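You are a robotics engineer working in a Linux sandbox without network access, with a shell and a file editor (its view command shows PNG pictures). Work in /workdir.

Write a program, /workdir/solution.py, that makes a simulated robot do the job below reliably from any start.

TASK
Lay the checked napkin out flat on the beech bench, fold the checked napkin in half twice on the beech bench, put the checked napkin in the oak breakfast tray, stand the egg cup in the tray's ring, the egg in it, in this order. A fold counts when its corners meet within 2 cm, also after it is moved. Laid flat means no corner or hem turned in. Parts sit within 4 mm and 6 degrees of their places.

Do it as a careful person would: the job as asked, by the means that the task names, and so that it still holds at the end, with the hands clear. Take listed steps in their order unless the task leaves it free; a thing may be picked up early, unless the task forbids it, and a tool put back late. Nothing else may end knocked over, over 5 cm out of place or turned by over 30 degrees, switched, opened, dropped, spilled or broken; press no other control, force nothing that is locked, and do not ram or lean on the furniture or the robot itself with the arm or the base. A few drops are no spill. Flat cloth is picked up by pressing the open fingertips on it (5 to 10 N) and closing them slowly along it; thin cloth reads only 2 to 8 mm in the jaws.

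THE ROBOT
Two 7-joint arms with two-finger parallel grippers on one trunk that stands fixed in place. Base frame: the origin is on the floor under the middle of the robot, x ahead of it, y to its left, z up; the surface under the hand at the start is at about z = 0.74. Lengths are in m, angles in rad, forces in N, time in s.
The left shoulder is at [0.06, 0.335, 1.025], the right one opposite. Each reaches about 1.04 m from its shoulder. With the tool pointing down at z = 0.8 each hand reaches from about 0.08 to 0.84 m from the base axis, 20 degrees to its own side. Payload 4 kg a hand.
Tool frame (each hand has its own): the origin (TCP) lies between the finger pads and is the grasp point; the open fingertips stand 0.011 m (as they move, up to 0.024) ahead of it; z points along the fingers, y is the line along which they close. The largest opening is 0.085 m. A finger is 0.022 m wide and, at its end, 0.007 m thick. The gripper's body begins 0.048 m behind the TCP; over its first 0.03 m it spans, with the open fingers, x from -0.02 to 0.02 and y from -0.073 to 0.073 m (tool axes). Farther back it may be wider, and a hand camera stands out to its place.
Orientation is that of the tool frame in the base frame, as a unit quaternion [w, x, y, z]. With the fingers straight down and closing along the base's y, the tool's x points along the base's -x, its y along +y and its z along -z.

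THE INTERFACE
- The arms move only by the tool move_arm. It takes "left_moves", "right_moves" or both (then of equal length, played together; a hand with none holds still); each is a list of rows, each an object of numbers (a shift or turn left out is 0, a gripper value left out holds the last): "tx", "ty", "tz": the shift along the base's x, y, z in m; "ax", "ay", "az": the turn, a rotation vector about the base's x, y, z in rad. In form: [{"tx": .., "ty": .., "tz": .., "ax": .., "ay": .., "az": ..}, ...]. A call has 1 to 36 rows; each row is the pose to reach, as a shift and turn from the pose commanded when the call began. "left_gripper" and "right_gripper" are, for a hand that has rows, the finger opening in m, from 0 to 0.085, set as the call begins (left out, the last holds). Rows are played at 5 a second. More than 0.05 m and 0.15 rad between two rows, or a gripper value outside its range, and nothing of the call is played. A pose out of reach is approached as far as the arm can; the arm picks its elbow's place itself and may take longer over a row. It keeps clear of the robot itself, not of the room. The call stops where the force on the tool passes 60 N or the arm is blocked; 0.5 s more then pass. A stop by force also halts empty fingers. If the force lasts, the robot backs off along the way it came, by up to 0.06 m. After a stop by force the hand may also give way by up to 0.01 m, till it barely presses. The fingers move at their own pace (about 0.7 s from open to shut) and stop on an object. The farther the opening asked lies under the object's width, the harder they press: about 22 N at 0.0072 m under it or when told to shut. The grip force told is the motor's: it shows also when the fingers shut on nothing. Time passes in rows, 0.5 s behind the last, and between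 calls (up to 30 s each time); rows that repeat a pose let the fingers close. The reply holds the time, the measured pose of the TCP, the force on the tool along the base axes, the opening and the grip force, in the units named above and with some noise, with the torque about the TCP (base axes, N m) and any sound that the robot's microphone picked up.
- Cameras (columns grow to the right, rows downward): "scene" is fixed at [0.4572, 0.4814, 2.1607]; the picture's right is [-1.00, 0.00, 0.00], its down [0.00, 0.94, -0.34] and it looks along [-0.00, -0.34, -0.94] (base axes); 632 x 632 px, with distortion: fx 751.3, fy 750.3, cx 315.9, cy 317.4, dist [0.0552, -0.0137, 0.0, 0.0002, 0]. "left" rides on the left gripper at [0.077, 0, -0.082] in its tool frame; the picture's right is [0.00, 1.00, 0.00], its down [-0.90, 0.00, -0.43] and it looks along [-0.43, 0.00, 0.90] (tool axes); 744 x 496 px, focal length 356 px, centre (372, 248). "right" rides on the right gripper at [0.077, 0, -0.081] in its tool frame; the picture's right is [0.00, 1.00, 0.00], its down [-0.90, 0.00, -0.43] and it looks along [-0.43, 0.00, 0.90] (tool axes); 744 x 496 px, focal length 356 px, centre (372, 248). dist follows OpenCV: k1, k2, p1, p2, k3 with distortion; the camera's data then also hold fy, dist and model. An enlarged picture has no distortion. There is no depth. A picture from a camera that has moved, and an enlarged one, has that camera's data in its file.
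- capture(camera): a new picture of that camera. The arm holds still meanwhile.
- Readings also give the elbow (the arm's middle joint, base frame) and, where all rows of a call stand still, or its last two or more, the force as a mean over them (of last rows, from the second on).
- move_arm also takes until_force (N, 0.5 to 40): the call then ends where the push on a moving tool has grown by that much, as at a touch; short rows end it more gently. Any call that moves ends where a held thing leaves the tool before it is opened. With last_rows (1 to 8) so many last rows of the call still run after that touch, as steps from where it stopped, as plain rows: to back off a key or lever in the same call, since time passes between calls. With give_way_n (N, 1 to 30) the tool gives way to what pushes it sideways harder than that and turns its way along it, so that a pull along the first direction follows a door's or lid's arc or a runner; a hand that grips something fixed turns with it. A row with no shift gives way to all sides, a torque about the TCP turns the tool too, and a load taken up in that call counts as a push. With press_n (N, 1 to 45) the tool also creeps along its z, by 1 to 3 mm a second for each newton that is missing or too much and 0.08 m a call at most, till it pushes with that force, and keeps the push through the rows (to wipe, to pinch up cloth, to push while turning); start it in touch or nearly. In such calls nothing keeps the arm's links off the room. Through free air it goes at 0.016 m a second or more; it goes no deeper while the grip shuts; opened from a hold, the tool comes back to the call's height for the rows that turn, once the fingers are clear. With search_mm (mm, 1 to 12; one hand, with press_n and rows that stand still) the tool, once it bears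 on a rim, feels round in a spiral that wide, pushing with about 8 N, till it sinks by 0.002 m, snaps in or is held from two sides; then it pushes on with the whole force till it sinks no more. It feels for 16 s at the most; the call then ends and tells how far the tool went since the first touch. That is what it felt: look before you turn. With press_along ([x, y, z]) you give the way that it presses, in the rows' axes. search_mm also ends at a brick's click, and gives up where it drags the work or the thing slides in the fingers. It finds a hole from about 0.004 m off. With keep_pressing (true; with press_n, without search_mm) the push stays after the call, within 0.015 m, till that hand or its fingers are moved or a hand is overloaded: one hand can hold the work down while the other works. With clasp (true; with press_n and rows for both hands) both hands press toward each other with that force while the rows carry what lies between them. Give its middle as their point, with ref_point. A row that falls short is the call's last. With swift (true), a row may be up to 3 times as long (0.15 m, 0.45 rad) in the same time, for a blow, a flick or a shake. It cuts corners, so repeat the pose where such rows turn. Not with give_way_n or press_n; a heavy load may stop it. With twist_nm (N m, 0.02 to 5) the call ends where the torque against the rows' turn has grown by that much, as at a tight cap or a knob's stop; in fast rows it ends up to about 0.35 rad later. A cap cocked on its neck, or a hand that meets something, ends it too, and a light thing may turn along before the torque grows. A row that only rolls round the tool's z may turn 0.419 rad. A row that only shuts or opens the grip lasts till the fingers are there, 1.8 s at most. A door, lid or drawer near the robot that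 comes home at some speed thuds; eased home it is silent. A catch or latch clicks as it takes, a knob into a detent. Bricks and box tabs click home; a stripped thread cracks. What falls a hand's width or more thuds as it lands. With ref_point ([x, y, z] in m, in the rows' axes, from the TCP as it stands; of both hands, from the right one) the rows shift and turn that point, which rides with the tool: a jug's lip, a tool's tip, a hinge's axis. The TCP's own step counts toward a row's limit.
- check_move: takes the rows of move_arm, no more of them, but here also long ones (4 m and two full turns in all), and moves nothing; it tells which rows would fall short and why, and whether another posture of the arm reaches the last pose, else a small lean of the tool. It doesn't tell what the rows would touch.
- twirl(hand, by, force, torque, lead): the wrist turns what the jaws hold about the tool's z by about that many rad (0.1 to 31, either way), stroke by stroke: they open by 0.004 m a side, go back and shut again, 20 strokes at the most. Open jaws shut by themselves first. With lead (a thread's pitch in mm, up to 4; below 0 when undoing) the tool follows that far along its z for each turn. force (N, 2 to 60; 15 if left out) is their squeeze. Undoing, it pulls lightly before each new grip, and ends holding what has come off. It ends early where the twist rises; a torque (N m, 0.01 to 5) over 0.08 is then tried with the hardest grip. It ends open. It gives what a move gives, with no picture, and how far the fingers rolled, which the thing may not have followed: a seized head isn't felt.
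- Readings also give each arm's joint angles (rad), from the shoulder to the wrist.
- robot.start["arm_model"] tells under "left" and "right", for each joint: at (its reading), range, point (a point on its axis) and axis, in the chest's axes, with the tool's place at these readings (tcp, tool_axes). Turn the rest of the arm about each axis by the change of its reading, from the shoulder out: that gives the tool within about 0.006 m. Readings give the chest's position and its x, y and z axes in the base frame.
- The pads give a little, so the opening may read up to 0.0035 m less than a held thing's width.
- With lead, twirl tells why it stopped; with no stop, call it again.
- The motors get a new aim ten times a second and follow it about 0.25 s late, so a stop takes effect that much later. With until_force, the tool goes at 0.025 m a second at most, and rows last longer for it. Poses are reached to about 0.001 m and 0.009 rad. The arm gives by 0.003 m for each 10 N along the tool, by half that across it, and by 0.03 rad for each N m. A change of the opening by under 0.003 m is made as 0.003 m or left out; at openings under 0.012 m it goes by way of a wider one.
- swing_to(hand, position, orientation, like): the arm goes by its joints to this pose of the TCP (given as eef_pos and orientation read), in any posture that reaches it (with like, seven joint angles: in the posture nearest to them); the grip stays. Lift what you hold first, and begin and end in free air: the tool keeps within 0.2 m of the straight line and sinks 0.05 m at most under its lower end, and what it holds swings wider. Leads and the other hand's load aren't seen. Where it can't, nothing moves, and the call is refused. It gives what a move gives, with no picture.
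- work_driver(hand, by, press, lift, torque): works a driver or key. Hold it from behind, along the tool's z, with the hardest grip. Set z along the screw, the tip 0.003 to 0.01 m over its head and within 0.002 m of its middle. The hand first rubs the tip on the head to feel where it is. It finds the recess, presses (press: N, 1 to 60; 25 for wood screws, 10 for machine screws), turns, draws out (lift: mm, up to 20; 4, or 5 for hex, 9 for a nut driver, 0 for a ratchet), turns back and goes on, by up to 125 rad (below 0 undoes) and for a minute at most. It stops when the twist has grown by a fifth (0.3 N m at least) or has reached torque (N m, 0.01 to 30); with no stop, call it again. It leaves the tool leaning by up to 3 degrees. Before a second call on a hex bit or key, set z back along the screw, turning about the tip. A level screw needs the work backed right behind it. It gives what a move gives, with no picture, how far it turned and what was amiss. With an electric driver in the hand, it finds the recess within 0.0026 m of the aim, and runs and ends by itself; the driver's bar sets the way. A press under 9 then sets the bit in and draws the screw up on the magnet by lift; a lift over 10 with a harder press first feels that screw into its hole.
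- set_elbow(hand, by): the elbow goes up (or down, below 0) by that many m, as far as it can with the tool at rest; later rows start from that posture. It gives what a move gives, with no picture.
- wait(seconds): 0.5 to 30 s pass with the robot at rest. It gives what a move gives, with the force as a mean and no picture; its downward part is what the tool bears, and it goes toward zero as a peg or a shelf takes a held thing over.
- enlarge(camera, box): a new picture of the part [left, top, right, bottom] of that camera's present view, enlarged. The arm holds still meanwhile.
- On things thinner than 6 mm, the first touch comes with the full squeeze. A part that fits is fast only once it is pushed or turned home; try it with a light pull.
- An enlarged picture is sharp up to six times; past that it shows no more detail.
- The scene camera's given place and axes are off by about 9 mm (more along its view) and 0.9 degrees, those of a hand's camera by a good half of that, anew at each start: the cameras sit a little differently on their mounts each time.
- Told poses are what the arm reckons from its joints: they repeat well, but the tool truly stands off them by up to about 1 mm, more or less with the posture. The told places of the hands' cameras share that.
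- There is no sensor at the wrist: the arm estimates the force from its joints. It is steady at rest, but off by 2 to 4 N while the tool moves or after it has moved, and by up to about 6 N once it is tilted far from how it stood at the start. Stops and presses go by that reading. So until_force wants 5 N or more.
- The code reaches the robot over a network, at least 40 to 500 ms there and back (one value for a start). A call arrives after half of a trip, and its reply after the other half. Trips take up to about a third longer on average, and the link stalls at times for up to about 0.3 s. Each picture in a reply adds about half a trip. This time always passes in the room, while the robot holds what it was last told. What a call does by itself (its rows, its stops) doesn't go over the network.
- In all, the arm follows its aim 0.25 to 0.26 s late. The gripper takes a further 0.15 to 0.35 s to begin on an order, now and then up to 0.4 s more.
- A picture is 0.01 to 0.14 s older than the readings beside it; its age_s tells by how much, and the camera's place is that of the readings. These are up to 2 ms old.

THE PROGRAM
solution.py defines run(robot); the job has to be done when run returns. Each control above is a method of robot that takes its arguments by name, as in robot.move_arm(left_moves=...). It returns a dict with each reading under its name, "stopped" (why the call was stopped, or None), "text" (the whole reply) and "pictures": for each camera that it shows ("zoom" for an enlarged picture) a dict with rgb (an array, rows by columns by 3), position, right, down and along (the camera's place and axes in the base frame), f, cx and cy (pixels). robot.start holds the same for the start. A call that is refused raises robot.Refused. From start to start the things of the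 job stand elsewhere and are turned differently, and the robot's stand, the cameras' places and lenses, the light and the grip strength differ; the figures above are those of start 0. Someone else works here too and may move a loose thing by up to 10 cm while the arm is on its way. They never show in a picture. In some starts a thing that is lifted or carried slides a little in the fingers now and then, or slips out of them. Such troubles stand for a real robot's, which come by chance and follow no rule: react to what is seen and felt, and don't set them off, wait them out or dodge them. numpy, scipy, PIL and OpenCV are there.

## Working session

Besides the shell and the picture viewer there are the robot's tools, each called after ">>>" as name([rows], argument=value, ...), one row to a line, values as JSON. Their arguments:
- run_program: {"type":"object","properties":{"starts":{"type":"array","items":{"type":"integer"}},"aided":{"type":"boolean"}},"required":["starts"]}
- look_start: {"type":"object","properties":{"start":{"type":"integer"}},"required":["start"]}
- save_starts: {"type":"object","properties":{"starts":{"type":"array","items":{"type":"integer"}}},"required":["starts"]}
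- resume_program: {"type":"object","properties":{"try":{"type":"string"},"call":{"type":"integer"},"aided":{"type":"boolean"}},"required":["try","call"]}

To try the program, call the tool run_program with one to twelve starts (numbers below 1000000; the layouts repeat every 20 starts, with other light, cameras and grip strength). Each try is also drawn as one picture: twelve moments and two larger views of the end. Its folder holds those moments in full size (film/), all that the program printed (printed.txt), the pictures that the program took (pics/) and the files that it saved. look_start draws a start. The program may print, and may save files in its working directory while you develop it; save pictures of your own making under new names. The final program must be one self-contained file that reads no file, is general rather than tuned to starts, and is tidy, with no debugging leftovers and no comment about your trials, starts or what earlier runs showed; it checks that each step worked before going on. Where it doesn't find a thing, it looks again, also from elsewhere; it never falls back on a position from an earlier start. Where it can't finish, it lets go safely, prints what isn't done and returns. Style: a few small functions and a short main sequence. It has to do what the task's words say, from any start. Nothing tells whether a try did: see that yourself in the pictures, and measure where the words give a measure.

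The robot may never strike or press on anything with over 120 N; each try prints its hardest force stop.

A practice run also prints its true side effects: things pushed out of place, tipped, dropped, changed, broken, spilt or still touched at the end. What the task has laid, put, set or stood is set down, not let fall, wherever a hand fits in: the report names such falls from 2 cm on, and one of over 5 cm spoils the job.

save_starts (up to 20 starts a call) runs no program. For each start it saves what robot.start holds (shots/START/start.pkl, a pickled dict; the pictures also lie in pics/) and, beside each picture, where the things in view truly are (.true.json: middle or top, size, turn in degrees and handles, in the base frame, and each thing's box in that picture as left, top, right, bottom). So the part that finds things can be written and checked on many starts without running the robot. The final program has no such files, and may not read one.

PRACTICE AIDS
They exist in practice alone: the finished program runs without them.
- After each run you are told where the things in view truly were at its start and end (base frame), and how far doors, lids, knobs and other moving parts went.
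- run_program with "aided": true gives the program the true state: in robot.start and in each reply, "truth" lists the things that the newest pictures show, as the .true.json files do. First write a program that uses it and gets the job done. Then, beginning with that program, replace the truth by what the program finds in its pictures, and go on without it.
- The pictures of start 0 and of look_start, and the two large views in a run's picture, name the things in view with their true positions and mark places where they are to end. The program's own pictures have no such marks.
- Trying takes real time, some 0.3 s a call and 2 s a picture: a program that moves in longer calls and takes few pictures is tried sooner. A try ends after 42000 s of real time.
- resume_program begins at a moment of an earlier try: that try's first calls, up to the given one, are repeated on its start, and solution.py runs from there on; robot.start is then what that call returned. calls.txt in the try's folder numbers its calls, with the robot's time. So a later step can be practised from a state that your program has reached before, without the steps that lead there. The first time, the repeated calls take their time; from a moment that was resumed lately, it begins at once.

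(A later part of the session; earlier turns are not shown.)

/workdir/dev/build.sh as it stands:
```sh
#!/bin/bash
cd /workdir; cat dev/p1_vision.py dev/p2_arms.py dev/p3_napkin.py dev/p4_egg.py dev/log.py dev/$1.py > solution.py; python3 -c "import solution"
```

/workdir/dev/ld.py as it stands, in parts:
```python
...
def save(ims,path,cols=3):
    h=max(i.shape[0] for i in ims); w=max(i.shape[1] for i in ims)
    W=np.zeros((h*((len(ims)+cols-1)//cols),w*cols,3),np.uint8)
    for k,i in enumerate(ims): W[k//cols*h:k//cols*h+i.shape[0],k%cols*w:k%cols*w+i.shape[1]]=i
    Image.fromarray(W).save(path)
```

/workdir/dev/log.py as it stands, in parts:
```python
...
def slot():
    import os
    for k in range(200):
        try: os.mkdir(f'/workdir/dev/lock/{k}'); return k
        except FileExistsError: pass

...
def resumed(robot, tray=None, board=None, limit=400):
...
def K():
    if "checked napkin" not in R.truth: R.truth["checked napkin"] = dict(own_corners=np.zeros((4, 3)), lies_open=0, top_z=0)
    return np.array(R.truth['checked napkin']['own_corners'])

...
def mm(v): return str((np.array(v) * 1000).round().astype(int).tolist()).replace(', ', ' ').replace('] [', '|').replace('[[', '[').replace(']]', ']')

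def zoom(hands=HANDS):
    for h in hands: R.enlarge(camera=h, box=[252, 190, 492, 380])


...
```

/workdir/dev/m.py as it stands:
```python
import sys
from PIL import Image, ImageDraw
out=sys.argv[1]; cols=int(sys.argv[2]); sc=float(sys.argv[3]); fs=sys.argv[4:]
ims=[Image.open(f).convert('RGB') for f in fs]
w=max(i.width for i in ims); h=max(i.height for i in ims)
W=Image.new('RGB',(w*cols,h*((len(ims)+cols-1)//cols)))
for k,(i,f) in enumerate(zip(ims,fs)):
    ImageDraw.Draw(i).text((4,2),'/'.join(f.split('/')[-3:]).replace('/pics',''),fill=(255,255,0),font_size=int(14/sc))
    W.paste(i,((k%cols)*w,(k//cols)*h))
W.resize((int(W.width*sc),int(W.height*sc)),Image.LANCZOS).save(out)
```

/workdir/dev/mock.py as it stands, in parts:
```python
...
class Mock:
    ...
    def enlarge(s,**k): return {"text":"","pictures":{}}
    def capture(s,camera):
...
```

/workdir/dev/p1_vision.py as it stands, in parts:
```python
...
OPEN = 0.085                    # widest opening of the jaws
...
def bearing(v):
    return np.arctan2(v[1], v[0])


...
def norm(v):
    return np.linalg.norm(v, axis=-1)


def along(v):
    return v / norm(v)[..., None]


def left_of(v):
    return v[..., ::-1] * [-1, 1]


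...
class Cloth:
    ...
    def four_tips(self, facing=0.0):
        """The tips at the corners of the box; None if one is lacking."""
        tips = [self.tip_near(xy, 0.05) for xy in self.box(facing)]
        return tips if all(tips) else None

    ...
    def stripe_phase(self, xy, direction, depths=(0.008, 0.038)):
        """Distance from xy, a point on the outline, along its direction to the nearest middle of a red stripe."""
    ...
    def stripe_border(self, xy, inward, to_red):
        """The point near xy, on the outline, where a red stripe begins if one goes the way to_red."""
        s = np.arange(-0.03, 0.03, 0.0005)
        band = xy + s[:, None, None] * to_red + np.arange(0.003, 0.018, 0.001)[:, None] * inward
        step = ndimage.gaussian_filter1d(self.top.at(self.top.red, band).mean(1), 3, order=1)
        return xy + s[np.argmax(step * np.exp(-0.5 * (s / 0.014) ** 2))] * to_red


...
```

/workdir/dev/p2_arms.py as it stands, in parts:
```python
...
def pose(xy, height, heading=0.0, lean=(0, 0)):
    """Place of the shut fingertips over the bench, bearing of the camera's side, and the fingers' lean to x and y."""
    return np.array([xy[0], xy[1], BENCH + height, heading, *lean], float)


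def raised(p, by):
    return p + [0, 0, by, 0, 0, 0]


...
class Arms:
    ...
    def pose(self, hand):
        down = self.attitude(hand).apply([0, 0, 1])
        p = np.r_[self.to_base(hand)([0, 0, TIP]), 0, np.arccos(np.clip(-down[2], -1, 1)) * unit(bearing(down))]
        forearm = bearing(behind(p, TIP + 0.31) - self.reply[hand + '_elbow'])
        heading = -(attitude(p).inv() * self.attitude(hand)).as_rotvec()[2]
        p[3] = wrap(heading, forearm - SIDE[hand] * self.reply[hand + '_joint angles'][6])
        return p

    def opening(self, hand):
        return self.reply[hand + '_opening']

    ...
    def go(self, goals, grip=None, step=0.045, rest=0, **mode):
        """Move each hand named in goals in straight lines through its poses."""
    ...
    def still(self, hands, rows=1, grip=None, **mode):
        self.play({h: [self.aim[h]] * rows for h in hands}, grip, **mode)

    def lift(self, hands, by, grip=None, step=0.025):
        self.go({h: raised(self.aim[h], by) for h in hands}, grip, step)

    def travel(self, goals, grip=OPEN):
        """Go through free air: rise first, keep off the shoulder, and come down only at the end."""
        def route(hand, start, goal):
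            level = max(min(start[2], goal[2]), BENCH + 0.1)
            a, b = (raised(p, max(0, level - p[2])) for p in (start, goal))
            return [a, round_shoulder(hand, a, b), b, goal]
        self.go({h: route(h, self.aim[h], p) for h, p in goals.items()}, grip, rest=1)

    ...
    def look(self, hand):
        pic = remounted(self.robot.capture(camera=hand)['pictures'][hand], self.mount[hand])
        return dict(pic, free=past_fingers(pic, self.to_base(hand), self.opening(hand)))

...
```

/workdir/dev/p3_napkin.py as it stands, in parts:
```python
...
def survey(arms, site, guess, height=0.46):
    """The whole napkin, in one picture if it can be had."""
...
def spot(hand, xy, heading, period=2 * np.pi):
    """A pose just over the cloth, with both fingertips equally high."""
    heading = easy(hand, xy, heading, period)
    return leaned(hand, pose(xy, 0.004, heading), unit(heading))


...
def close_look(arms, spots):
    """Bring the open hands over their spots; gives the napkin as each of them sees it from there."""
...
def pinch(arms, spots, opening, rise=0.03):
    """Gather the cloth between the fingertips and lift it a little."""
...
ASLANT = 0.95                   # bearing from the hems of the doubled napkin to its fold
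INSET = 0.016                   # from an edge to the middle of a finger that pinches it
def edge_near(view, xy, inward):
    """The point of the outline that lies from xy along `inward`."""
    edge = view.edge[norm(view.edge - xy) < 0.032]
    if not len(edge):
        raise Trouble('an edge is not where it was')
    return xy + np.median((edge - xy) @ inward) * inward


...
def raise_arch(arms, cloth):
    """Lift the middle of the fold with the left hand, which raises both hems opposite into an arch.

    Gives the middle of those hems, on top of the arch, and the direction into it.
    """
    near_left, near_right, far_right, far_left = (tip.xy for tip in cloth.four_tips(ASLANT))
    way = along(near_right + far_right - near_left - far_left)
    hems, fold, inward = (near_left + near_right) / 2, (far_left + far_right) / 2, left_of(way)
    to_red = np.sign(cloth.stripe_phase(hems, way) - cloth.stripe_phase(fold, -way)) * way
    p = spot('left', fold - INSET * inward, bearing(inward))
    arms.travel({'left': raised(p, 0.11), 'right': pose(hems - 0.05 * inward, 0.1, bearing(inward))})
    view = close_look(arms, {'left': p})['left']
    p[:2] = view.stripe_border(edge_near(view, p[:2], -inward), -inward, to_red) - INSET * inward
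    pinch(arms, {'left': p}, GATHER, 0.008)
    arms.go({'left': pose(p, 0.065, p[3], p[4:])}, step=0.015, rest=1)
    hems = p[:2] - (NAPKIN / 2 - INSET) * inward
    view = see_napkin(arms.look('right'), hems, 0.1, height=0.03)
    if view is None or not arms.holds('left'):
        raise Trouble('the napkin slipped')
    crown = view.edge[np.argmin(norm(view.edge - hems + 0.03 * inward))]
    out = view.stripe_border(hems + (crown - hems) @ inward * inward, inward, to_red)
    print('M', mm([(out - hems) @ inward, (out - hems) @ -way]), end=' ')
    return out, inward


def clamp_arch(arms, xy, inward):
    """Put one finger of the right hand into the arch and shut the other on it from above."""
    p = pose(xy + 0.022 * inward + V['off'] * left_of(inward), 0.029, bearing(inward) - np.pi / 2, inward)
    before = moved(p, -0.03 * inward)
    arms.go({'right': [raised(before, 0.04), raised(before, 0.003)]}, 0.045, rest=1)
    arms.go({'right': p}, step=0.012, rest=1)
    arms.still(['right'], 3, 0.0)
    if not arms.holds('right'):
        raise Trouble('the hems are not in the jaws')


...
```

View /tmp/a.png

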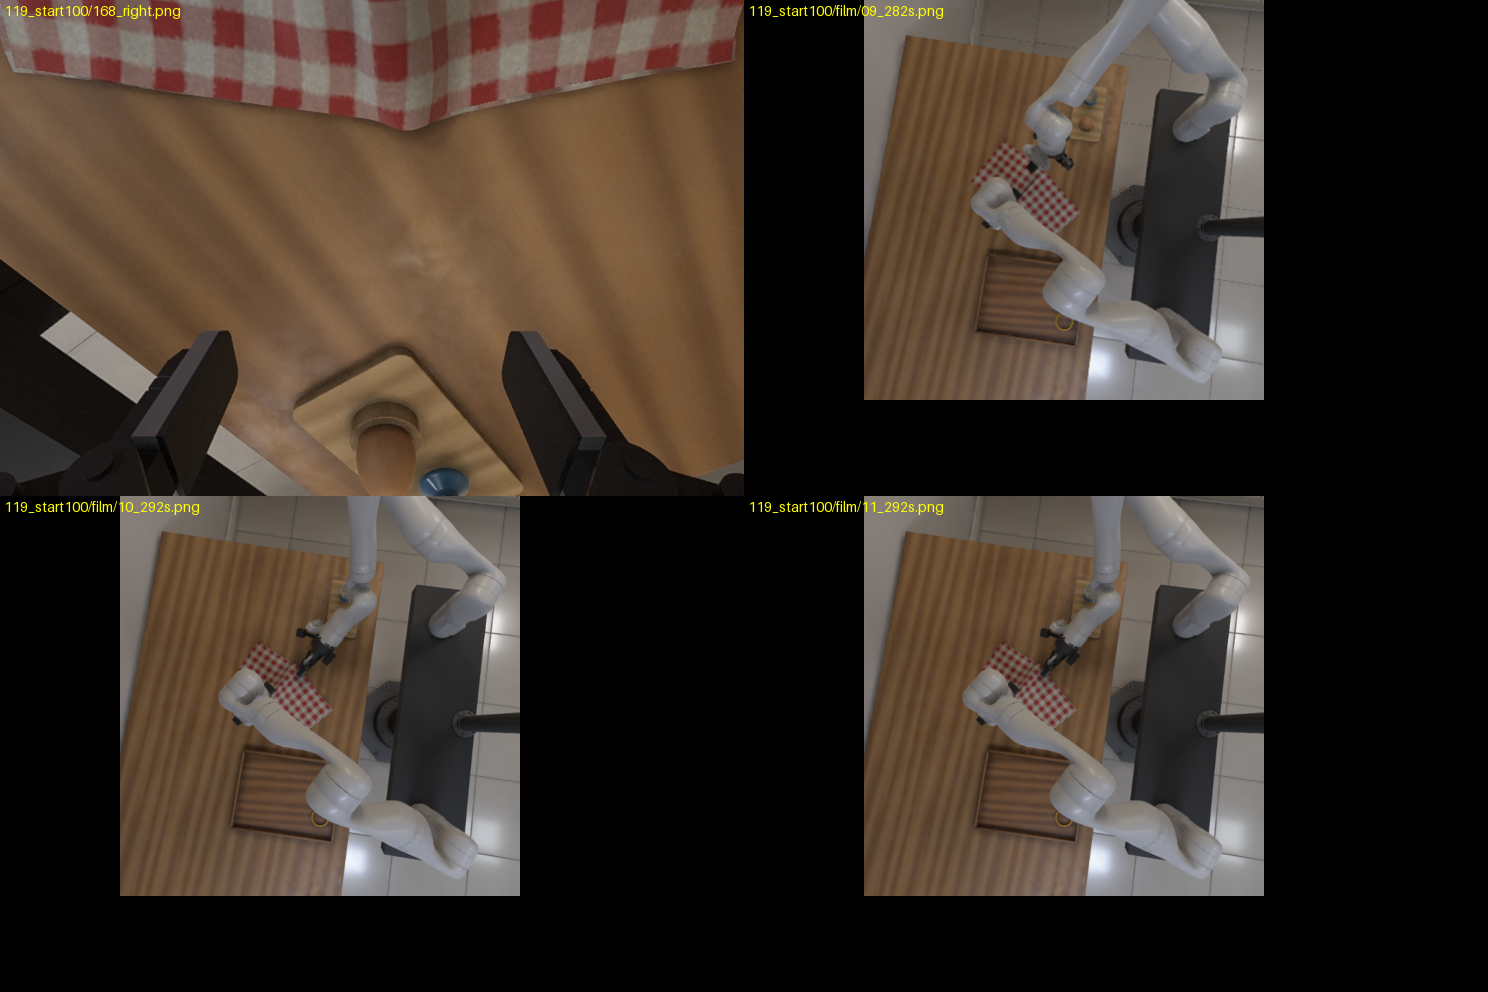

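```bash
cd /workdir; python3 - <<'E'
s=open('dev/p3_napkin.py').read()
s=s.replace("""    crown = view.edge[np.argmin(norm(view.edge - hems + 0.03 * inward))]
    out = view.stripe_border(hems + (crown - hems) @ inward * inward, inward, to_red)
    print('M', mm([(out - hems) @ inward, (out - hems) @ -way]), end=' ')
""","""    edge = view.edge[norm(view.edge - hems) < 0.05]
    crown = edge[np.argmin(edge @ inward)]
    out = view.stripe_border(crown, inward, to_red)
    print('M', mm([(out - hems) @ inward, (out - hems) @ -way, (crown - hems) @ -way]), end=' ')
""").replace("pose(p, 0.065, p[3], p[4:])","pose(p, 0.075, p[3], p[4:])")
s=s.replace("""    arms.go({'right': p}, step=0.012, rest=1)
    arms.still(['right'], 3, 0.0)
""","""    arms.look('right')
    arms.go({'right': p}, step=0.012, rest=1)
    arms.look('right')
    arms.still(['right'], 3, 0.0)
    arms.look('right')
""")
open('dev/p3_napkin.py','w').write(s)
E
dev/build.sh x24
```

```text
(no output)
```

>>> resume_program(try="119_start100", call=123, aided=true)

```text
start 100: the program crashed; ended at 299 s after 25 calls; force stops 0; side effects: napkin is still touched; picture: runs/120_start100/film.png
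truly, at the start (base frame, m): checked napkin middle [0.657, -0.38, 0.758], its own corners [[0.707, -0.352, 0.74], [0.75, -0.432, 0.742], [0.629, -0.442, 0.74], [0.566, -0.248, 0.741]], 27% lying open; beech bench top [0.685, 0.14, 0.74], turned -90.0 degrees; oak breakfast tray top [0.543, 0.32, 0.746], turned -90.0 degrees; egg cup middle [0.405, -0.386, 0.771], turned 0.0 degrees; boiled egg middle [0.405, -0.296, 0.777], turned 0.0 degrees; egg board middle [0.405, -0.341, 0.752], turned 0.0 degrees; oak breakfast tray middle [0.505, 0.32, 0.751], turned -90.0 degrees
truly, at the end (base frame, m): checked napkin middle [0.589, -0.016, 0.754], its own corners [[0.687, -0.175, 0.746], [0.409, 0.03, 0.742], [0.407, 0.031, 0.741], [0.69, -0.177, 0.744]], 43% lying open; beech bench top [0.685, 0.14, 0.74], turned -90.0 degrees; oak breakfast tray top [0.543, 0.32, 0.746], turned -90.0 degrees; egg cup middle [0.405, -0.386, 0.771], turned 0.0 degrees; egg board middle [0.405, -0.341, 0.752], turned 0.0 degrees; oak breakfast tray middle [0.505, 0.32, 0.751], turned -90.0 degrees
[7] t=269 seen 0.50 [7] fold 1 [153 -110 5|-152 109 2|-153 109 1|154 -109 2] max 377 top 11 [522 -111]
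M [17 -4 -14] Traceback (most recent call last):
  File "<frozen runpy>", line 203, in _run_module_as_main
  File "<frozen runpy>", line 88, in _run_code
  File "solution.py", line 1183, in run
    fold_again(arms, site, cloth)
    ~~~~~~~~~~^^^^^^^^^^^^^^^^^^^
  File "solution.py", line 921, in fold_again
    clamp_arch(arms, *raise_arch(arms, cloth))
    ~~~~~~~~~~^^^^^^^^^^^^^^^^^^^^^^^^^^^^^^^^
  File "solution.py", line 916, in clamp_arch
    raise Trouble('the hems are not in the jaws')
<run_path>.Trouble: the hems are not in the jaws
```

```bash
cd /workdir; ls runs/120_start100/pics | tail -12; grep -v NAPKIN runs/120_start100/log.txt | tail -9 | cut -c1-260; python3 dev/m.py /tmp/a.png 2 1.0 $(ls runs/120_start100/pics/*right.png | tail -4)
```

```text
163_right.json
163_right.png
166_left.json
166_left.png
176_right.json
176_right.png
179_right.json
179_right.png
181_right.json
181_right.png
183_right.json
183_right.png
[17] pinch>lift>go t=289.0 real=75 {'left_moves': 1, 'left_gripper': 0.0}  l [0.6159, 0.0233, 0.7671] F[0.6, -0.8, 0.4] o0.0019 g31.8 q7 -1.545 | r [0.494, -0.1513, 0.8645] F[0.7, -0.9, 3.2] o0.0852 g0.0 q7 -0.049
[18] fold_again>raise_arch>go t=290.7 real=83 {'left_moves': 6}  l [0.6152, 0.0244, 0.8389] F[0.2, -0.4, -0.7] o0.0019 g32.0 q7 -1.524 | r [0.4941, -0.1513, 0.8645] F[0.7, -0.8, 3.3] o0.0852 g0.2 q7 -0.049
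[19] fold_again>raise_arch>look t=290.7 real=84 {'camera': 'right'}  
[20] fold_again>clamp_arch>go t=295.4 real=106 {'right_moves': 20, 'right_gripper': 0.045}  l [0.6151, 0.0244, 0.8388] F[0.1, 0.8, -0.3] o0.0019 g31.6 q7 -1.524 | r [0.5123, -0.1264, 0.7852] F[1.4, 0.8, 3.1] o0.0451 g0.0 q7 -0.82
[21] fold_again>clamp_arch>look t=295.4 real=107 {'camera': 'right'}  
[22] fold_again>clamp_arch>go t=296.8 real=113 {'right_moves': 4}  l [0.6152, 0.0245, 0.8389] F[0.0, 0.7, -0.4] o0.0019 g32.0 q7 -1.524 | r [0.5292, -0.1012, 0.7824] F[1.2, -0.4, 3.5] o0.0451 g0.1 q7 -0.833
[23] fold_again>clamp_arch>look t=296.8 real=114 {'camera': 'right'}  
[24] fold_again>clamp_arch>still t=299.1 real=124 {'right_moves': 3, 'right_gripper': 0.0}  l [0.6151, 0.0244, 0.8389] F[-0.1, 0.7, -0.4] o0.0019 g31.6 q7 -1.524 | r [0.5291, -0.1013, 0.7822] F[0.5, -0.2, 3.4] o0.0 g25.9 q7 -0.833
[25] fold_again>clamp_arch>look t=299.1 real=125 {'camera': 'right'}  
```

View /tmp/a.png

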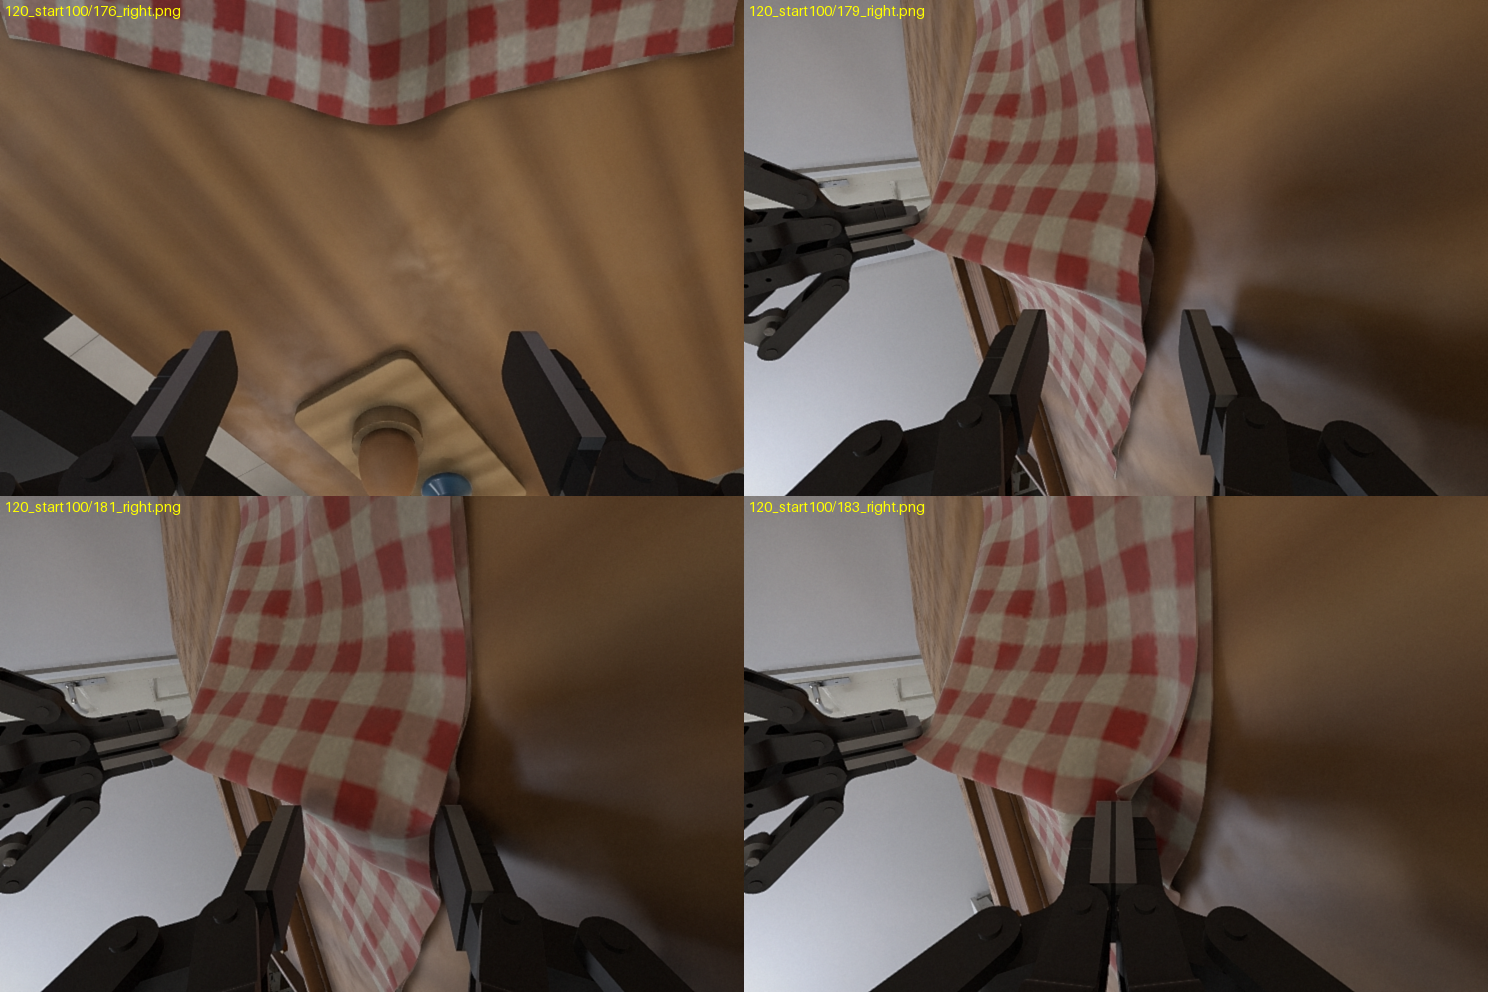

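```bash
cd /workdir; cat dev/x22.py dev/x23.py; cat runs/11[0-7]_*/printed.txt | cut -c1-300 | head -60
```

```text
def idx(xy):
    return np.argsort(norm(K()[:, :2] - xy))[:2]

def run(robot):
    arms, site = resumed(robot); v = slot()
    cloth = survey(arms, site, np.array([0.5, site.y]), 0.36)
    nl, nr, fr, fl = cloth.four_tips()
    ik, io = idx(fr.xy), idx(fl.xy); K0 = K()
    b, e = along(nl.xy - nr.xy), along(nr.xy - fr.xy)
    p = spot('left', nr.xy + 0.019 * b - 0.016 * e, bearing(e))
    k = fr.xy
    arms.travel({'left': raised(p, 0.1), 'right': parked('right')})
    pinch(arms, {'left': p}, 0.044, 0.008)
    arms.travel({'right': pose(k + 0.05 * e - 0.09 * b, 0.09, np.pi / 2, (0, 0.8))})
    def show(tag):
        arms.look('right'); print(f'[{R.n}]', tag, mm((K() - K0)[ik]), mm((K() - K0)[io]))
    show('nip')
    path = [[(0.171, 0.05, 0.035, 0.3), (0.171, 0.08, 0.055, 0.5), (0.171, 0.12, 0.07, 0.7), (0.171, 0.17, 0.075, 0.7), (0.171, 0.22, 0.075, 0.7), (0.171, 0.28, 0.06, 0.7), (0.171, 0.33, 0.04, 0.7), (0.171, 0.37, 0.02, 0.7)],
            [(0.165, 0.05, 0.035, 0.3), (0.155, 0.075, 0.06, 0.5), (0.14, 0.1, 0.085, 0.7), (0.125, 0.125, 0.105, 0.7), (0.11, 0.15, 0.12, 0.7), (0.11, 0.18, 0.13, 0.7), (0.11, 0.21, 0.14, 0.7), (0.11, 0.24, 0.14, 0.7)]][v]
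    for s, a, h, l in path:
        arms.go({'left': pose(k + s * e + a * b, h, p[3], (0, -l))}, step=0.015, rest=1); show(mm([s, a, h]))

def run(robot):
    arms, site = resumed(robot); v = slot()
    cloth = survey(arms, site, np.array([0.5, site.y]), 0.36)
    nl, nr, fr, fl = cloth.four_tips(); K0 = K()
    b, e = along(fl.xy - fr.xy), along(fr.xy - nr.xy)
    c, m = (fl.xy + fr.xy) / 2, (nl.xy + nr.xy) / 2
    to_red = np.sign(cloth.stripe_phase(m, -b)) * -b
    p = spot('left', c - 0.016 * e, bearing(e))
    view = close_look(arms, {'left': p})['left']
    p[:2] = view.stripe_border(edge_near(view, p[:2], -e), -e, to_red) - INSET * e
    pinch(arms, {'left': p}, 0.04, 0.008)
    arms.travel({'right': pose(m + (-0.02, 0.05), 0.06, -1.2, (0.6, 0.3))}, 0)
    arms.go({'right': pose(m + (-0.02, 0.05), 0.016, -1.2, 1.0 * unit(0.37))})
    def show(tag):
        R.enlarge(camera='right', box=[200, 100, 480, 400]); print(f'[{R.n}]', tag, mm(K() - K0), arms.opening('left'))
    for s, h in [((0, 0.04), (0, 0.05), (0, 0.06), (0, 0.07), (0, 0.08), (0, 0.09)), ((0.02, 0.02), (0.03, 0.03), (0.035, 0.04), (0.04, 0.05), (0.04, 0.06), (0.04, 0.07))][v]:
        arms.go({'left': pose(p[:2] + s * e, h, p[3])}, step=0.015, rest=1); show(mm([s, h]))
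[5] t=264 seen 0.50 [15] nip [13 5 1|16 -4 1|16 -4 0|13 5 1] 0.0048
[17] [0 30] [16 7 1|19 -6 1|19 -6 0|16 7 1] 0.0048
[19] [0 50] [23 12 1|26 -10 1|25 -10 0|23 11 1] 0.0048
[21] [0 70] [31 21 1|35 -19 1|35 -19 0|31 20 1] 0.0048
[23] [0 90] [40 33 1|44 -29 0|43 -29 0|40 32 1] 0.0048
[25] [0 110] [51 51 1|57 -43 0|57 -43 0|51 51 1] 0.0048
[27] [30 110] [55 75 1|62 -63 0|61 -63 0|55 74 1] 0.0048
[29] [30 40] [54 73 0|61 -60 0|61 -60 0|54 72 1] 0.0048
[5] t=264 seen 0.50 [15] nip [30 7 1|30 -7 1|30 -7 0|30 8 1] 0.0036
[17] [0 30] [32 11 0|34 -10 1|34 -10 0|32 11 1] 0.0036
[19] [0 50] [36 19 0|40 -17 1|39 -16 0|37 19 1] 0.0036
[21] [0 70] [42 29 0|48 -25 1|47 -25 0|43 29 0] 0.0036
[23] [0 90] [48 42 -1|57 -35 1|56 -35 0|49 42 0] 0.0036
[25] [0 110] [52 69 -1|70 -48 0|70 -48 0|53 69 0] 0.0036
[27] [30 110] [59 98 0|76 -68 0|75 -68 0|59 98 1] 0.0036
[29] [30 40] [59 97 1|76 -67 0|75 -67 0|59 97 1] 0.0036
[5] t=264 seen 0.50 [5] fold 1 [1 -186 6|-1 187 2|-1 188 1|1 -188 2] max 376 top 7 [460 -27]
phase 0.009888397582209121 -0.007573369819055684
C [-19 3]
M [9 -10] [36 25 1|32 -22 1|32 -22 0|36 25 1]
  [19] ['go']  ["right hand out of reach, approached as far as the arm can: row 12 (row 12: the arm would meet the robot's body; short by 0.002 m and 0.07 rad)"]
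Traceback (most recent call last):
  File "solution.py", line 1160, in run
    arms.go({'right': [raised(moved(g, -0.06 * e), 0.04), raised(moved(g, -0.045 * e), 0.006)]}, 0.045, rest=1); arms.look('right')
    ~~~~~~~^^^^^^^^^^^^^^^^^^^^^^^^^^^^^^^^^^^^^^^^^^^^^^^^^^^^^^^^^^^^^^^^^^^^^^^^^^^^^^^^^^^^^^^^^^^^^^^^^^^^
  File "solution.py", line 496, in go
    self.play({h: np.stack([np.interp(times, marks, k) for k in way.T], 1) for h, way in ways.items()}, grip, **mode)
    ~~~~~~~~~^^^^^^^^^^^^^^^^^^^^^^^^^^^^^^^^^^^^^^^^^^^^^^^^^^^^^^^^^^^^^^^^^^^^^^^^^^^^^^^^^^^^^^^^^^^^^^^^^^^^^^^^
  File "solution.py", line 486, in play
    raise Trouble('a hand fell short of its place')
<run_path>.Trouble: a hand fell short of its place
right hand would fall short: row 6, 7, 8, 9, 10, 11, 12, 13, 14, 15, 16, 17 (row 6: joint 4 at its end (1 is at the shoulder); short by 0.016 m and 0.0 rad; no clear posture reaches the last pose from here; it does with the tool turned by [0.0, -0.262, 0.0] rad about the base axes) dict_keys(['stopp
1.1 0  -0.2: 0.52 -0.12: 0.00 -0.05: 0.30B 0.03: 0.30B 0.1: 0.00 0.18: 0.00 0.25: 0.40B
1.1 0.3  -0.2: 0.54 -0.12: 0.52 -0.05: 0.42 0.03: 0.00 0.1: 0.00 0.18: 0.00 0.25: 0.00
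1.1 0.6  -0.2: 0.50 -0.12: 0.50 -0.05: 0.48 0.03: 0.38 0.1: 0.00 0.18: 0.00 0.25: 0.00
1.3 0  -0.2: 0.48 -0.12: 0.32B -0.05: 0.34B 0.03: 0.32B 0.1: 0.46B 0.18: 0.46B 0.25: 0.44B
1.3 0.3  -0.2: 0.54 -0.12: 0.50 -0.05: 0.00 0.03: 0.32B 0.1: 0.30B 0.18: 0.00 0.25: 0.00
1.3 0.6  -0.2: 0.48 -0.12: 0.48 -0.05: 0.44 0.03: 0.00 0.1: 0.00 0.18: 0.00 0.25: 0.00
[5] t=264 seen 0.50   [16] ['go'] stopped in row 4 (right hand): the force on the tool passed its limit  ['stops so far: 1, the hardest at 60 N']
Traceback (most recent call last):
  File "solution.py", line 1149, in run
    arms.go({'right': pose(m + (-0.02, 0.05), 0.014, -1.2, 1.15 * unit(0.37))})
    ~~~~~~~^^^^^^^^^^^^^^^^^^^^^^^^^^^^^^^^^^^^^^^^^^^^^^^^^^^^^^^^^^^^^^^^^^^^
  File "solution.py", line 496, in go
    self.play({h: np.stack([np.interp(times, marks, k) for k in way.T], 1) for h, way in ways.items()}, grip, **mode)
    ~~~~~~~~~^^^^^^^^^^^^^^^^^^^^^^^^^^^^^^^^^^^^^^^^^^^^^^^^^^^^^^^^^^^^^^^^^^^^^^^^^^^^^^^^^^^^^^^^^^^^^^^^^^^^^^^^
  File "solution.py", line 482, in play
    raise Trouble(self.reply['stopped'])
<run_path>.Trouble: stopped in row 4 (right hand): the force on the tool passed its limit at 60 N (the readings are from after the stop); the commanded pose is now the measured one
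[5] t=264 seen 0.50   [16] ['go'] stopped in row 4 (right hand): the force on the tool passed its limit  ['stops so far: 1, the hardest at 60 N']
Traceback (most recent call last):
```

```bash
cd /workdir; cat > dev/x26.py <<'E'

def run(robot):
    arms, site = resumed(robot); v = slot()
    cloth = survey(arms, site, np.array([0.56, site.y]), 0.4); K0 = K()
    near_left, near_right, far_right, far_left = (tip.xy for tip in cloth.four_tips(ASLANT))
    way = along(near_right + far_right - near_left - far_left)
    hems, fold, inward = (near_left + near_right) / 2, (far_left + far_right) / 2, left_of(way)
    to_red = np.sign(cloth.stripe_phase(hems, way) - cloth.stripe_phase(fold, -way)) * way
    p = spot('left', fold - INSET * inward, bearing(inward))
    view = close_look(arms, {'left': p})['left']
    p[:2] = view.stripe_border(edge_near(view, p[:2], -inward), -inward, to_red) - INSET * inward
    pinch(arms, {'left': p}, (0.039, 0.039, 0.06)[v], 0.008)
    arms.travel({'right': pose(hems - 0.0 * inward - 0.05 * way, 0.06, bearing(inward) - np.pi / 2, 1.0 * inward)}, 0.085)
    arms.go({'right': pose(hems - 0.01 * inward - 0.05 * way, 0.04, bearing(inward) - np.pi / 2, 1.1 * inward)})
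    A = np.array([[*way, 0], [*inward, 0], [0, 0, 1]]).T
    def show(tag):
        R.enlarge(camera='right', box=[260, 40, 500, 280]); print(f'[{R.n}]', tag, mm((K() - K0) @ A), arms.opening('left'))
    for s, h, l in [((0, 0.05, 0), (0, 0.05, 0.4), (0, 0.075, 0.4), (0, 0.075, 0.8), (0, 0.095, 0.8), (0.015, 0.095, 0.8)),
                    ((0, 0.06, 0), (0, 0.075, 0), (0, 0.09, 0), (0.01, 0.09, 0), (0.02, 0.09, 0), (0.03, 0.09, 0)),
                    ((0, 0.05, 0), (0, 0.075, 0), (0, 0.075, 0.4), (0, 0.075, 0.8), (0, 0.095, 0.8), (0.015, 0.095, 0.8))][v]:
        arms.go({'left': pose(p[:2] + s * inward, h, p[3], -l * inward)}, step=0.015, rest=1); show(mm([s, h, l]))
E
rm -rf dev/lock; mkdir dev/lock; dev/build.sh x26; cat dev/zm.py
```

```text
import glob, sys
from PIL import Image
nr, n, rot = int(sys.argv[1]), int(sys.argv[2]), int(sys.argv[3])
ims=[Image.open(f).convert('RGB').rotate(rot,expand=True) for D in sorted(glob.glob('runs/*'))[-nr:] for f in sorted(glob.glob(D+'/pics/*zoom.png'))[-n:]]
if ims:
    w=400; h=int(w*ims[0].height/ims[0].width)
    W=Image.new('RGB',(w*4,h*((len(ims)+3)//4)))
    for k,i in enumerate(ims): W.paste(i.resize((w,h)).point(lambda v:min(255,int(v*1.4))),((k%4)*w,(k//4)*h))
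    W.save('/tmp/a.png')
else: Image.new('RGB',(32,32)).save('/tmp/a.png')
```

>>> resume_program(try="119_start100", call=123, aided=true)

```text
start 100: the program ran to its end; ended at 301 s after 30 calls; force stops 0; side effects: napkin is still touched; picture: runs/121_start100/film.png
truly, at the start (base frame, m): checked napkin middle [0.657, -0.38, 0.758], its own corners [[0.707, -0.352, 0.74], [0.75, -0.432, 0.742], [0.629, -0.442, 0.74], [0.566, -0.248, 0.741]], 27% lying open; beech bench top [0.685, 0.14, 0.74], turned -90.0 degrees; oak breakfast tray top [0.543, 0.32, 0.746], turned -90.0 degrees; egg cup middle [0.405, -0.386, 0.771], turned 0.0 degrees; boiled egg middle [0.405, -0.296, 0.777], turned 0.0 degrees; egg board middle [0.405, -0.341, 0.752], turned 0.0 degrees; oak breakfast tray middle [0.505, 0.32, 0.751], turned -90.0 degrees
truly, at the end (base frame, m): checked napkin middle [0.598, -0.002, 0.768], its own corners [[0.668, -0.143, 0.745], [0.438, 0.018, 0.742], [0.434, 0.02, 0.741], [0.675, -0.146, 0.743]], 35% lying open; oak breakfast tray top [0.543, 0.32, 0.746], turned -90.0 degrees; egg cup middle [0.405, -0.386, 0.771], turned 0.0 degrees; boiled egg middle [0.405, -0.296, 0.777], turned 0.0 degrees; egg board middle [0.405, -0.341, 0.752], turned 0.0 degrees; oak breakfast tray middle [0.505, 0.32, 0.751], turned -90.0 degrees
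[7] t=269 seen 0.50 [20] [0 50 0] [-10 34 1|7 27 0|7 27 0|-8 33 1] 0.0024
[22] [0 50 400] [-10 35 1|8 28 0|7 27 0|-8 34 2] 0.0024
[24] [0 75 400] [-21 46 1|19 42 0|18 41 0|-17 46 2] 0.0024
[26] [0 75 800] [-25 47 0|23 42 0|18 43 0|-18 47 1] 0.0024
[28] [0 95 800] [-39 57 1|34 53 0|30 53 0|-31 58 1] 0.0024
[30] [15 95 800] [-51 59 0|44 56 0|40 56 0|-44 60 1] 0.0024
```

>>> resume_program(try="119_start100", call=123, aided=true)

```text
start 100: the program ran to its end; ended at 300 s after 30 calls; force stops 0; side effects: napkin is still touched; picture: runs/122_start100/film.png
truly, at the start (base frame, m): checked napkin middle [0.657, -0.38, 0.758], its own corners [[0.707, -0.352, 0.74], [0.75, -0.432, 0.742], [0.629, -0.442, 0.74], [0.566, -0.248, 0.741]], 27% lying open; beech bench top [0.685, 0.14, 0.74], turned -90.0 degrees; oak breakfast tray top [0.543, 0.32, 0.746], turned -90.0 degrees; egg cup middle [0.405, -0.386, 0.771], turned 0.0 degrees; boiled egg middle [0.405, -0.296, 0.777], turned 0.0 degrees; egg board middle [0.405, -0.341, 0.752], turned 0.0 degrees; oak breakfast tray middle [0.505, 0.32, 0.751], turned -90.0 degrees
truly, at the end (base frame, m): checked napkin middle [0.601, 0.003, 0.761], its own corners [[0.679, -0.145, 0.746], [0.429, 0.024, 0.742], [0.426, 0.024, 0.741], [0.681, -0.146, 0.744]], 38% lying open; oak breakfast tray top [0.543, 0.32, 0.746], turned -90.0 degrees; egg cup middle [0.405, -0.386, 0.771], turned 0.0 degrees; boiled egg middle [0.405, -0.296, 0.777], turned 0.0 degrees; egg board middle [0.405, -0.341, 0.752], turned 0.0 degrees; oak breakfast tray middle [0.505, 0.32, 0.751], turned -90.0 degrees
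[7] t=269 seen 0.50 [20] [0 60 0] [-11 40 1|10 31 0|10 31 0|-9 39 2] 0.0024
[22] [0 75 0] [-16 48 1|14 41 0|13 40 0|-14 47 2] 0.0024
[24] [0 90 0] [-24 57 1|19 49 0|18 49 0|-22 57 2] 0.0024
[26] [10 90 0] [-30 59 1|24 51 0|23 51 0|-28 58 2] 0.0024
[28] [20 90 0] [-36 62 1|28 53 0|27 52 0|-34 61 2] 0.0024
[30] [30 90 0] [-41 64 1|33 56 0|31 54 0|-39 63 2] 0.0024
```

>>> resume_program(try="119_start100", call=123, aided=true)

```text
start 100: the program ran to its end; ended at 301 s after 30 calls; force stops 0; side effects: napkin is still touched; picture: runs/123_start100/film.png
truly, at the start (base frame, m): checked napkin middle [0.657, -0.38, 0.758], its own corners [[0.707, -0.352, 0.74], [0.75, -0.432, 0.742], [0.629, -0.442, 0.74], [0.566, -0.248, 0.741]], 27% lying open; beech bench top [0.685, 0.14, 0.74], turned -90.0 degrees; oak breakfast tray top [0.543, 0.32, 0.746], turned -90.0 degrees; egg cup middle [0.405, -0.386, 0.771], turned 0.0 degrees; boiled egg middle [0.405, -0.296, 0.777], turned 0.0 degrees; egg board middle [0.405, -0.341, 0.752], turned 0.0 degrees; oak breakfast tray middle [0.505, 0.32, 0.751], turned -90.0 degrees
truly, at the end (base frame, m): checked napkin middle [0.595, -0.004, 0.778], its own corners [[0.641, -0.138, 0.743], [0.439, 0.017, 0.742], [0.438, 0.017, 0.741], [0.646, -0.144, 0.741]], 26% lying open; oak breakfast tray top [0.543, 0.32, 0.746], turned -90.0 degrees; egg cup middle [0.405, -0.386, 0.771], turned 0.0 degrees; boiled egg middle [0.405, -0.296, 0.777], turned 0.0 degrees; egg board middle [0.405, -0.341, 0.752], turned 0.0 degrees; oak breakfast tray middle [0.505, 0.32, 0.751], turned -90.0 degrees
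[7] t=269 seen 0.50 [20] [0 50 0] [-22 32 -1|11 28 0|11 28 0|-14 32 0] 0.0029
[22] [0 75 0] [-32 41 0|21 35 0|21 35 0|-24 39 0] 0.0029
[24] [0 75 400] [-38 42 0|23 41 0|23 41 0|-30 40 0] 0.0029
[26] [0 75 800] [-49 42 -1|26 46 0|26 46 0|-41 40 0] 0.0029
[28] [0 95 800] [-65 47 -2|36 55 0|36 55 0|-58 45 0] 0.0029
[30] [15 95 800] [-76 48 -2|45 56 0|45 56 0|-69 44 -1] 0.0029
```

```bash
cd /workdir; python3 - <<'E'
import glob
from PIL import Image
ims=[Image.open(f).convert('RGB').rotate(-90,expand=True) for D in sorted(glob.glob('runs/*'))[-3:] for f in sorted(glob.glob(D+'/pics/*zoom.png'))[-6:]]
w=300
W=Image.new('RGB',(w*6,w*3))
for k,i in enumerate(ims): W.paste(i.resize((w,w)).point(lambda v:min(255,int(v*1.6))),((k%6)*w,(k//6)*w))
W.save('/tmp/a.png')
E
```

```text
(no output)
```

View /tmp/a.png

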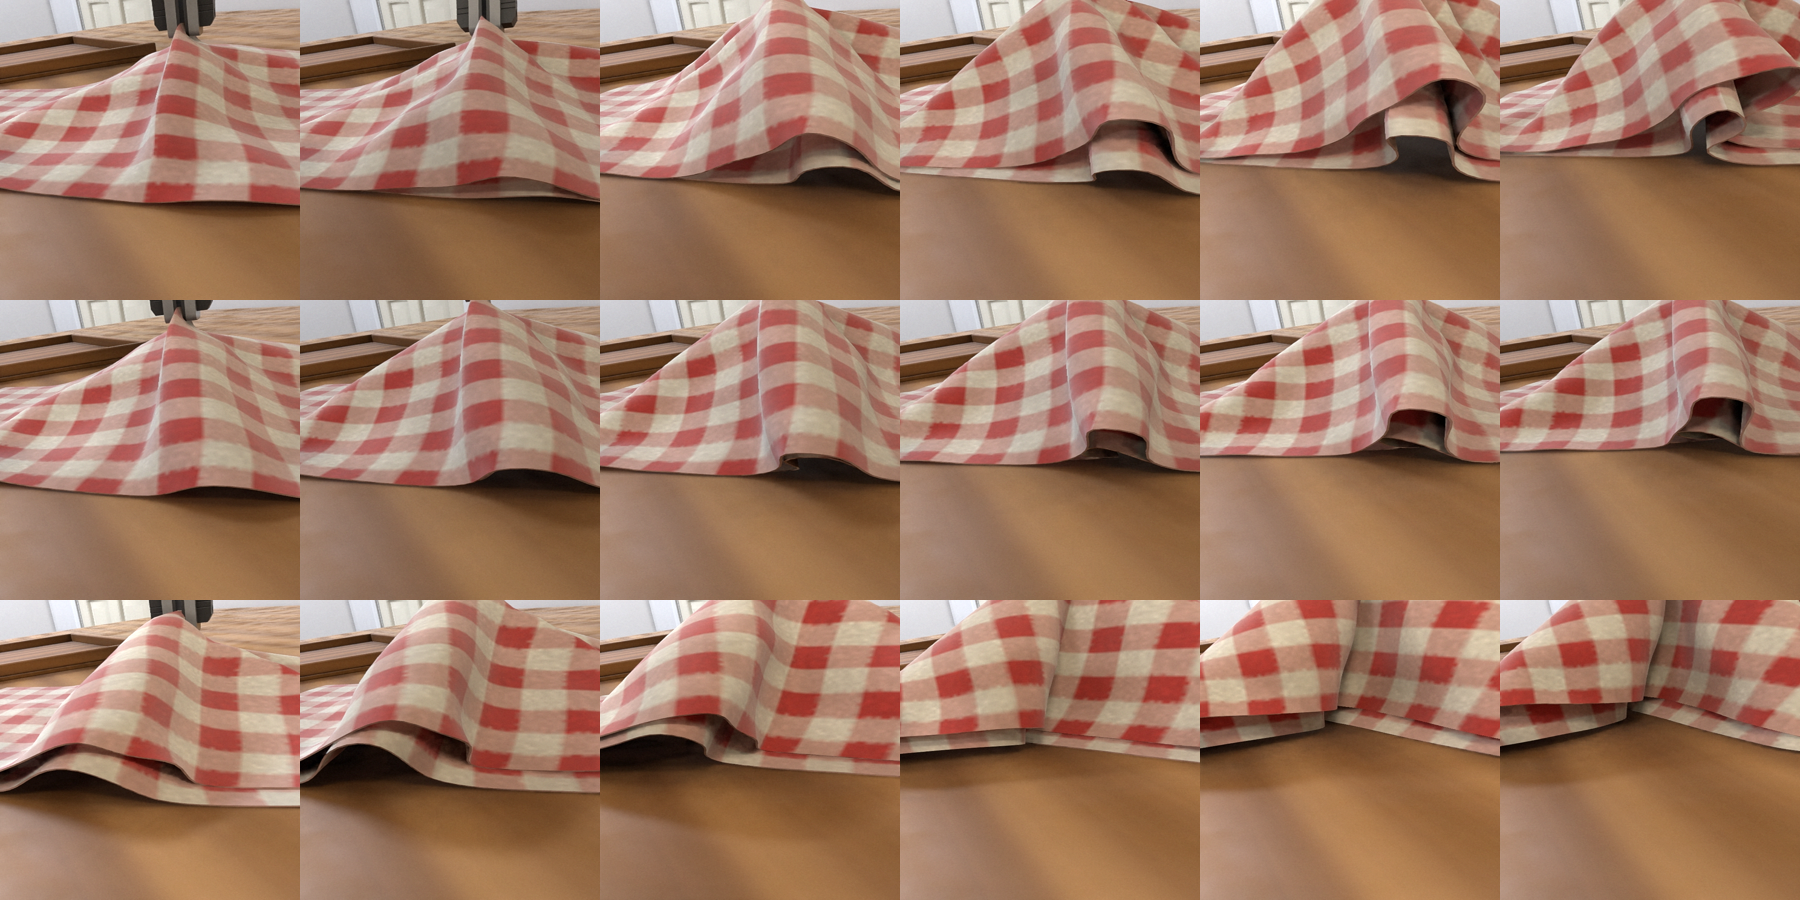

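```bash
cd /workdir; cat > dev/x27.py <<'E'

def run(robot):
    arms, site = resumed(robot); v = slot()
    cloth = survey(arms, site, np.array([0.56, site.y]), 0.4); K0 = K()
    near_left, near_right, far_right, far_left = (tip.xy for tip in cloth.four_tips(ASLANT))
    way = along(near_right + far_right - near_left - far_left)
    hems, fold, inward = (near_left + near_right) / 2, (far_left + far_right) / 2, left_of(way)
    A = np.array([[*way, 0], [*inward, 0], [0, 0, 1]]).T
    def show(tag):
        R.enlarge(camera='right', box=[260, 40, 500, 280]); print(f'[{R.n}]', tag, mm((K() - K0) @ A), arms.opening('left'))
    o0, o1 = [(0.075, 0.04), (0.07, 0.028), (0.085, 0.04)][v]
    p = spot('left', fold - INSET * inward, bearing(inward))
    q = spot('right', hems + INSET * inward, bearing(inward) - np.pi)
    arms.travel({'left': raised(p, 0.11), 'right': raised(q, 0.03)}, o0)
    arms.go({'right': raised(q, -0.013 * (o0 / OPEN) ** 3)})
    arms.still(['right'], 4, press_n=9)
    for o in np.linspace(o0, o1, 5)[1:]:
        arms.still(['right'], 1, o, press_n=9)
    R.capture(camera='right'); print('closed', mm((K() - K0) @ A))
    arms.lift(['right'], 0.05, o1 + 0.004)
    arms.travel({'right': pose(hems - 0.0 * inward - 0.05 * way, 0.06, bearing(inward) - np.pi / 2, 1.0 * inward)}, 0.085)
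    arms.go({'right': pose(hems - 0.015 * inward - 0.05 * way, 0.04, bearing(inward) - np.pi / 2, 1.1 * inward)})
    show('released')
    pinch(arms, {'left': p}, 0.039, 0.008); show('nipped')
    for h in (0.03, 0.05):
        arms.go({'left': pose(p, h, p[3])}, step=0.015, rest=1); show(mm([h]))
E
cat > dev/zz.py <<'E'
import glob, sys
from PIL import Image
nr, n, rot = map(int, sys.argv[1:4]); w = int(sys.argv[4]) if len(sys.argv) > 4 else 300
rows=[[Image.open(f).convert('RGB').rotate(rot,expand=True) for f in sorted(glob.glob(D+'/pics/*zoom.png'))[-n:]] for D in sorted(glob.glob('runs/*'))[-nr:]]
W=Image.new('RGB',(w*n,w*nr))
for r,ims in enumerate(rows):
    for k,i in enumerate(ims): W.paste(i.resize((w,w)).point(lambda v:min(255,int(v*1.6))),(k*w,r*w))
W.save('/tmp/a.png')
E
rm -rf dev/lock; mkdir dev/lock; dev/build.sh x27
```

```text
(no output)
```

>>> resume_program(try="119_start100", call=123, aided=true)

```text
start 100: the program ran to its end; ended at 305 s after 31 calls; force stops 0; side effects: napkin is still touched; picture: runs/124_start100/film.png
truly, at the start (base frame, m): checked napkin middle [0.657, -0.38, 0.758], its own corners [[0.707, -0.352, 0.74], [0.75, -0.432, 0.742], [0.629, -0.442, 0.74], [0.566, -0.248, 0.741]], 27% lying open; beech bench top [0.685, 0.14, 0.74], turned -90.0 degrees; oak breakfast tray top [0.543, 0.32, 0.746], turned -90.0 degrees; egg cup middle [0.405, -0.386, 0.771], turned 0.0 degrees; boiled egg middle [0.405, -0.296, 0.777], turned 0.0 degrees; egg board middle [0.405, -0.341, 0.752], turned 0.0 degrees; oak breakfast tray middle [0.505, 0.32, 0.751], turned -90.0 degrees
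truly, at the end (base frame, m): checked napkin middle [0.58, -0.031, 0.75], its own corners [[0.659, -0.198, 0.746], [0.398, -0.004, 0.742], [0.395, -0.004, 0.741], [0.661, -0.2, 0.744]], 44% lying open; beech bench top [0.685, 0.14, 0.74], turned -90.0 degrees; oak breakfast tray top [0.543, 0.32, 0.746], turned -90.0 degrees; egg cup middle [0.405, -0.386, 0.771], turned 0.0 degrees; boiled egg middle [0.405, -0.296, 0.777], turned 0.0 degrees; egg board middle [0.405, -0.341, 0.752], turned 0.0 degrees; oak breakfast tray middle [0.505, 0.32, 0.751], turned -90.0 degrees
[7] t=269 seen 0.50 closed [-21 -13 0|22 -14 0|22 -14 0|-21 -14 0]
[19] released [-22 -14 0|22 -14 0|22 -14 0|-22 -14 0] 0.0751
[27] nipped [-21 0 1|19 5 0|19 4 0|-20 -2 1] 0.0017
[29] [30] [-21 1 1|20 8 0|19 6 0|-19 0 1] 0.0017
[31] [50] [-26 9 1|24 15 0|22 14 0|-24 7 2] 0.0017
```

>>> resume_program(try="119_start100", call=123, aided=true)

```text
start 100: the program ran to its end; ended at 306 s after 31 calls; force stops 0; side effects: napkin is still touched; picture: runs/125_start100/film.png
truly, at the start (base frame, m): checked napkin middle [0.657, -0.38, 0.758], its own corners [[0.707, -0.352, 0.74], [0.75, -0.432, 0.742], [0.629, -0.442, 0.74], [0.566, -0.248, 0.741]], 27% lying open; beech bench top [0.685, 0.14, 0.74], turned -90.0 degrees; oak breakfast tray top [0.543, 0.32, 0.746], turned -90.0 degrees; egg cup middle [0.405, -0.386, 0.771], turned 0.0 degrees; boiled egg middle [0.405, -0.296, 0.777], turned 0.0 degrees; egg board middle [0.405, -0.341, 0.752], turned 0.0 degrees; oak breakfast tray middle [0.505, 0.32, 0.751], turned -90.0 degrees
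truly, at the end (base frame, m): checked napkin middle [0.581, -0.032, 0.75], its own corners [[0.655, -0.199, 0.746], [0.401, -0.006, 0.742], [0.399, -0.007, 0.741], [0.656, -0.199, 0.743]], 44% lying open; beech bench top [0.685, 0.14, 0.74], turned -90.0 degrees; oak breakfast tray top [0.543, 0.32, 0.746], turned -90.0 degrees; egg cup middle [0.405, -0.386, 0.771], turned 0.0 degrees; boiled egg middle [0.405, -0.296, 0.777], turned 0.0 degrees; egg board middle [0.405, -0.341, 0.752], turned 0.0 degrees; oak breakfast tray middle [0.505, 0.32, 0.751], turned -90.0 degrees
[7] t=269 seen 0.50 closed [-25 -17 0|29 -18 0|29 -18 0|-25 -17 0]
[19] released [-25 -17 0|28 -19 0|29 -18 0|-25 -17 0] 0.0703
[27] nipped [-24 -5 0|24 0 0|24 0 0|-23 -6 1] 0.0017
[29] [30] [-24 -2 1|25 7 0|25 5 0|-24 -4 1] 0.0017
[31] [50] [-29 6 1|28 15 0|27 13 0|-28 5 1] 0.0017
```

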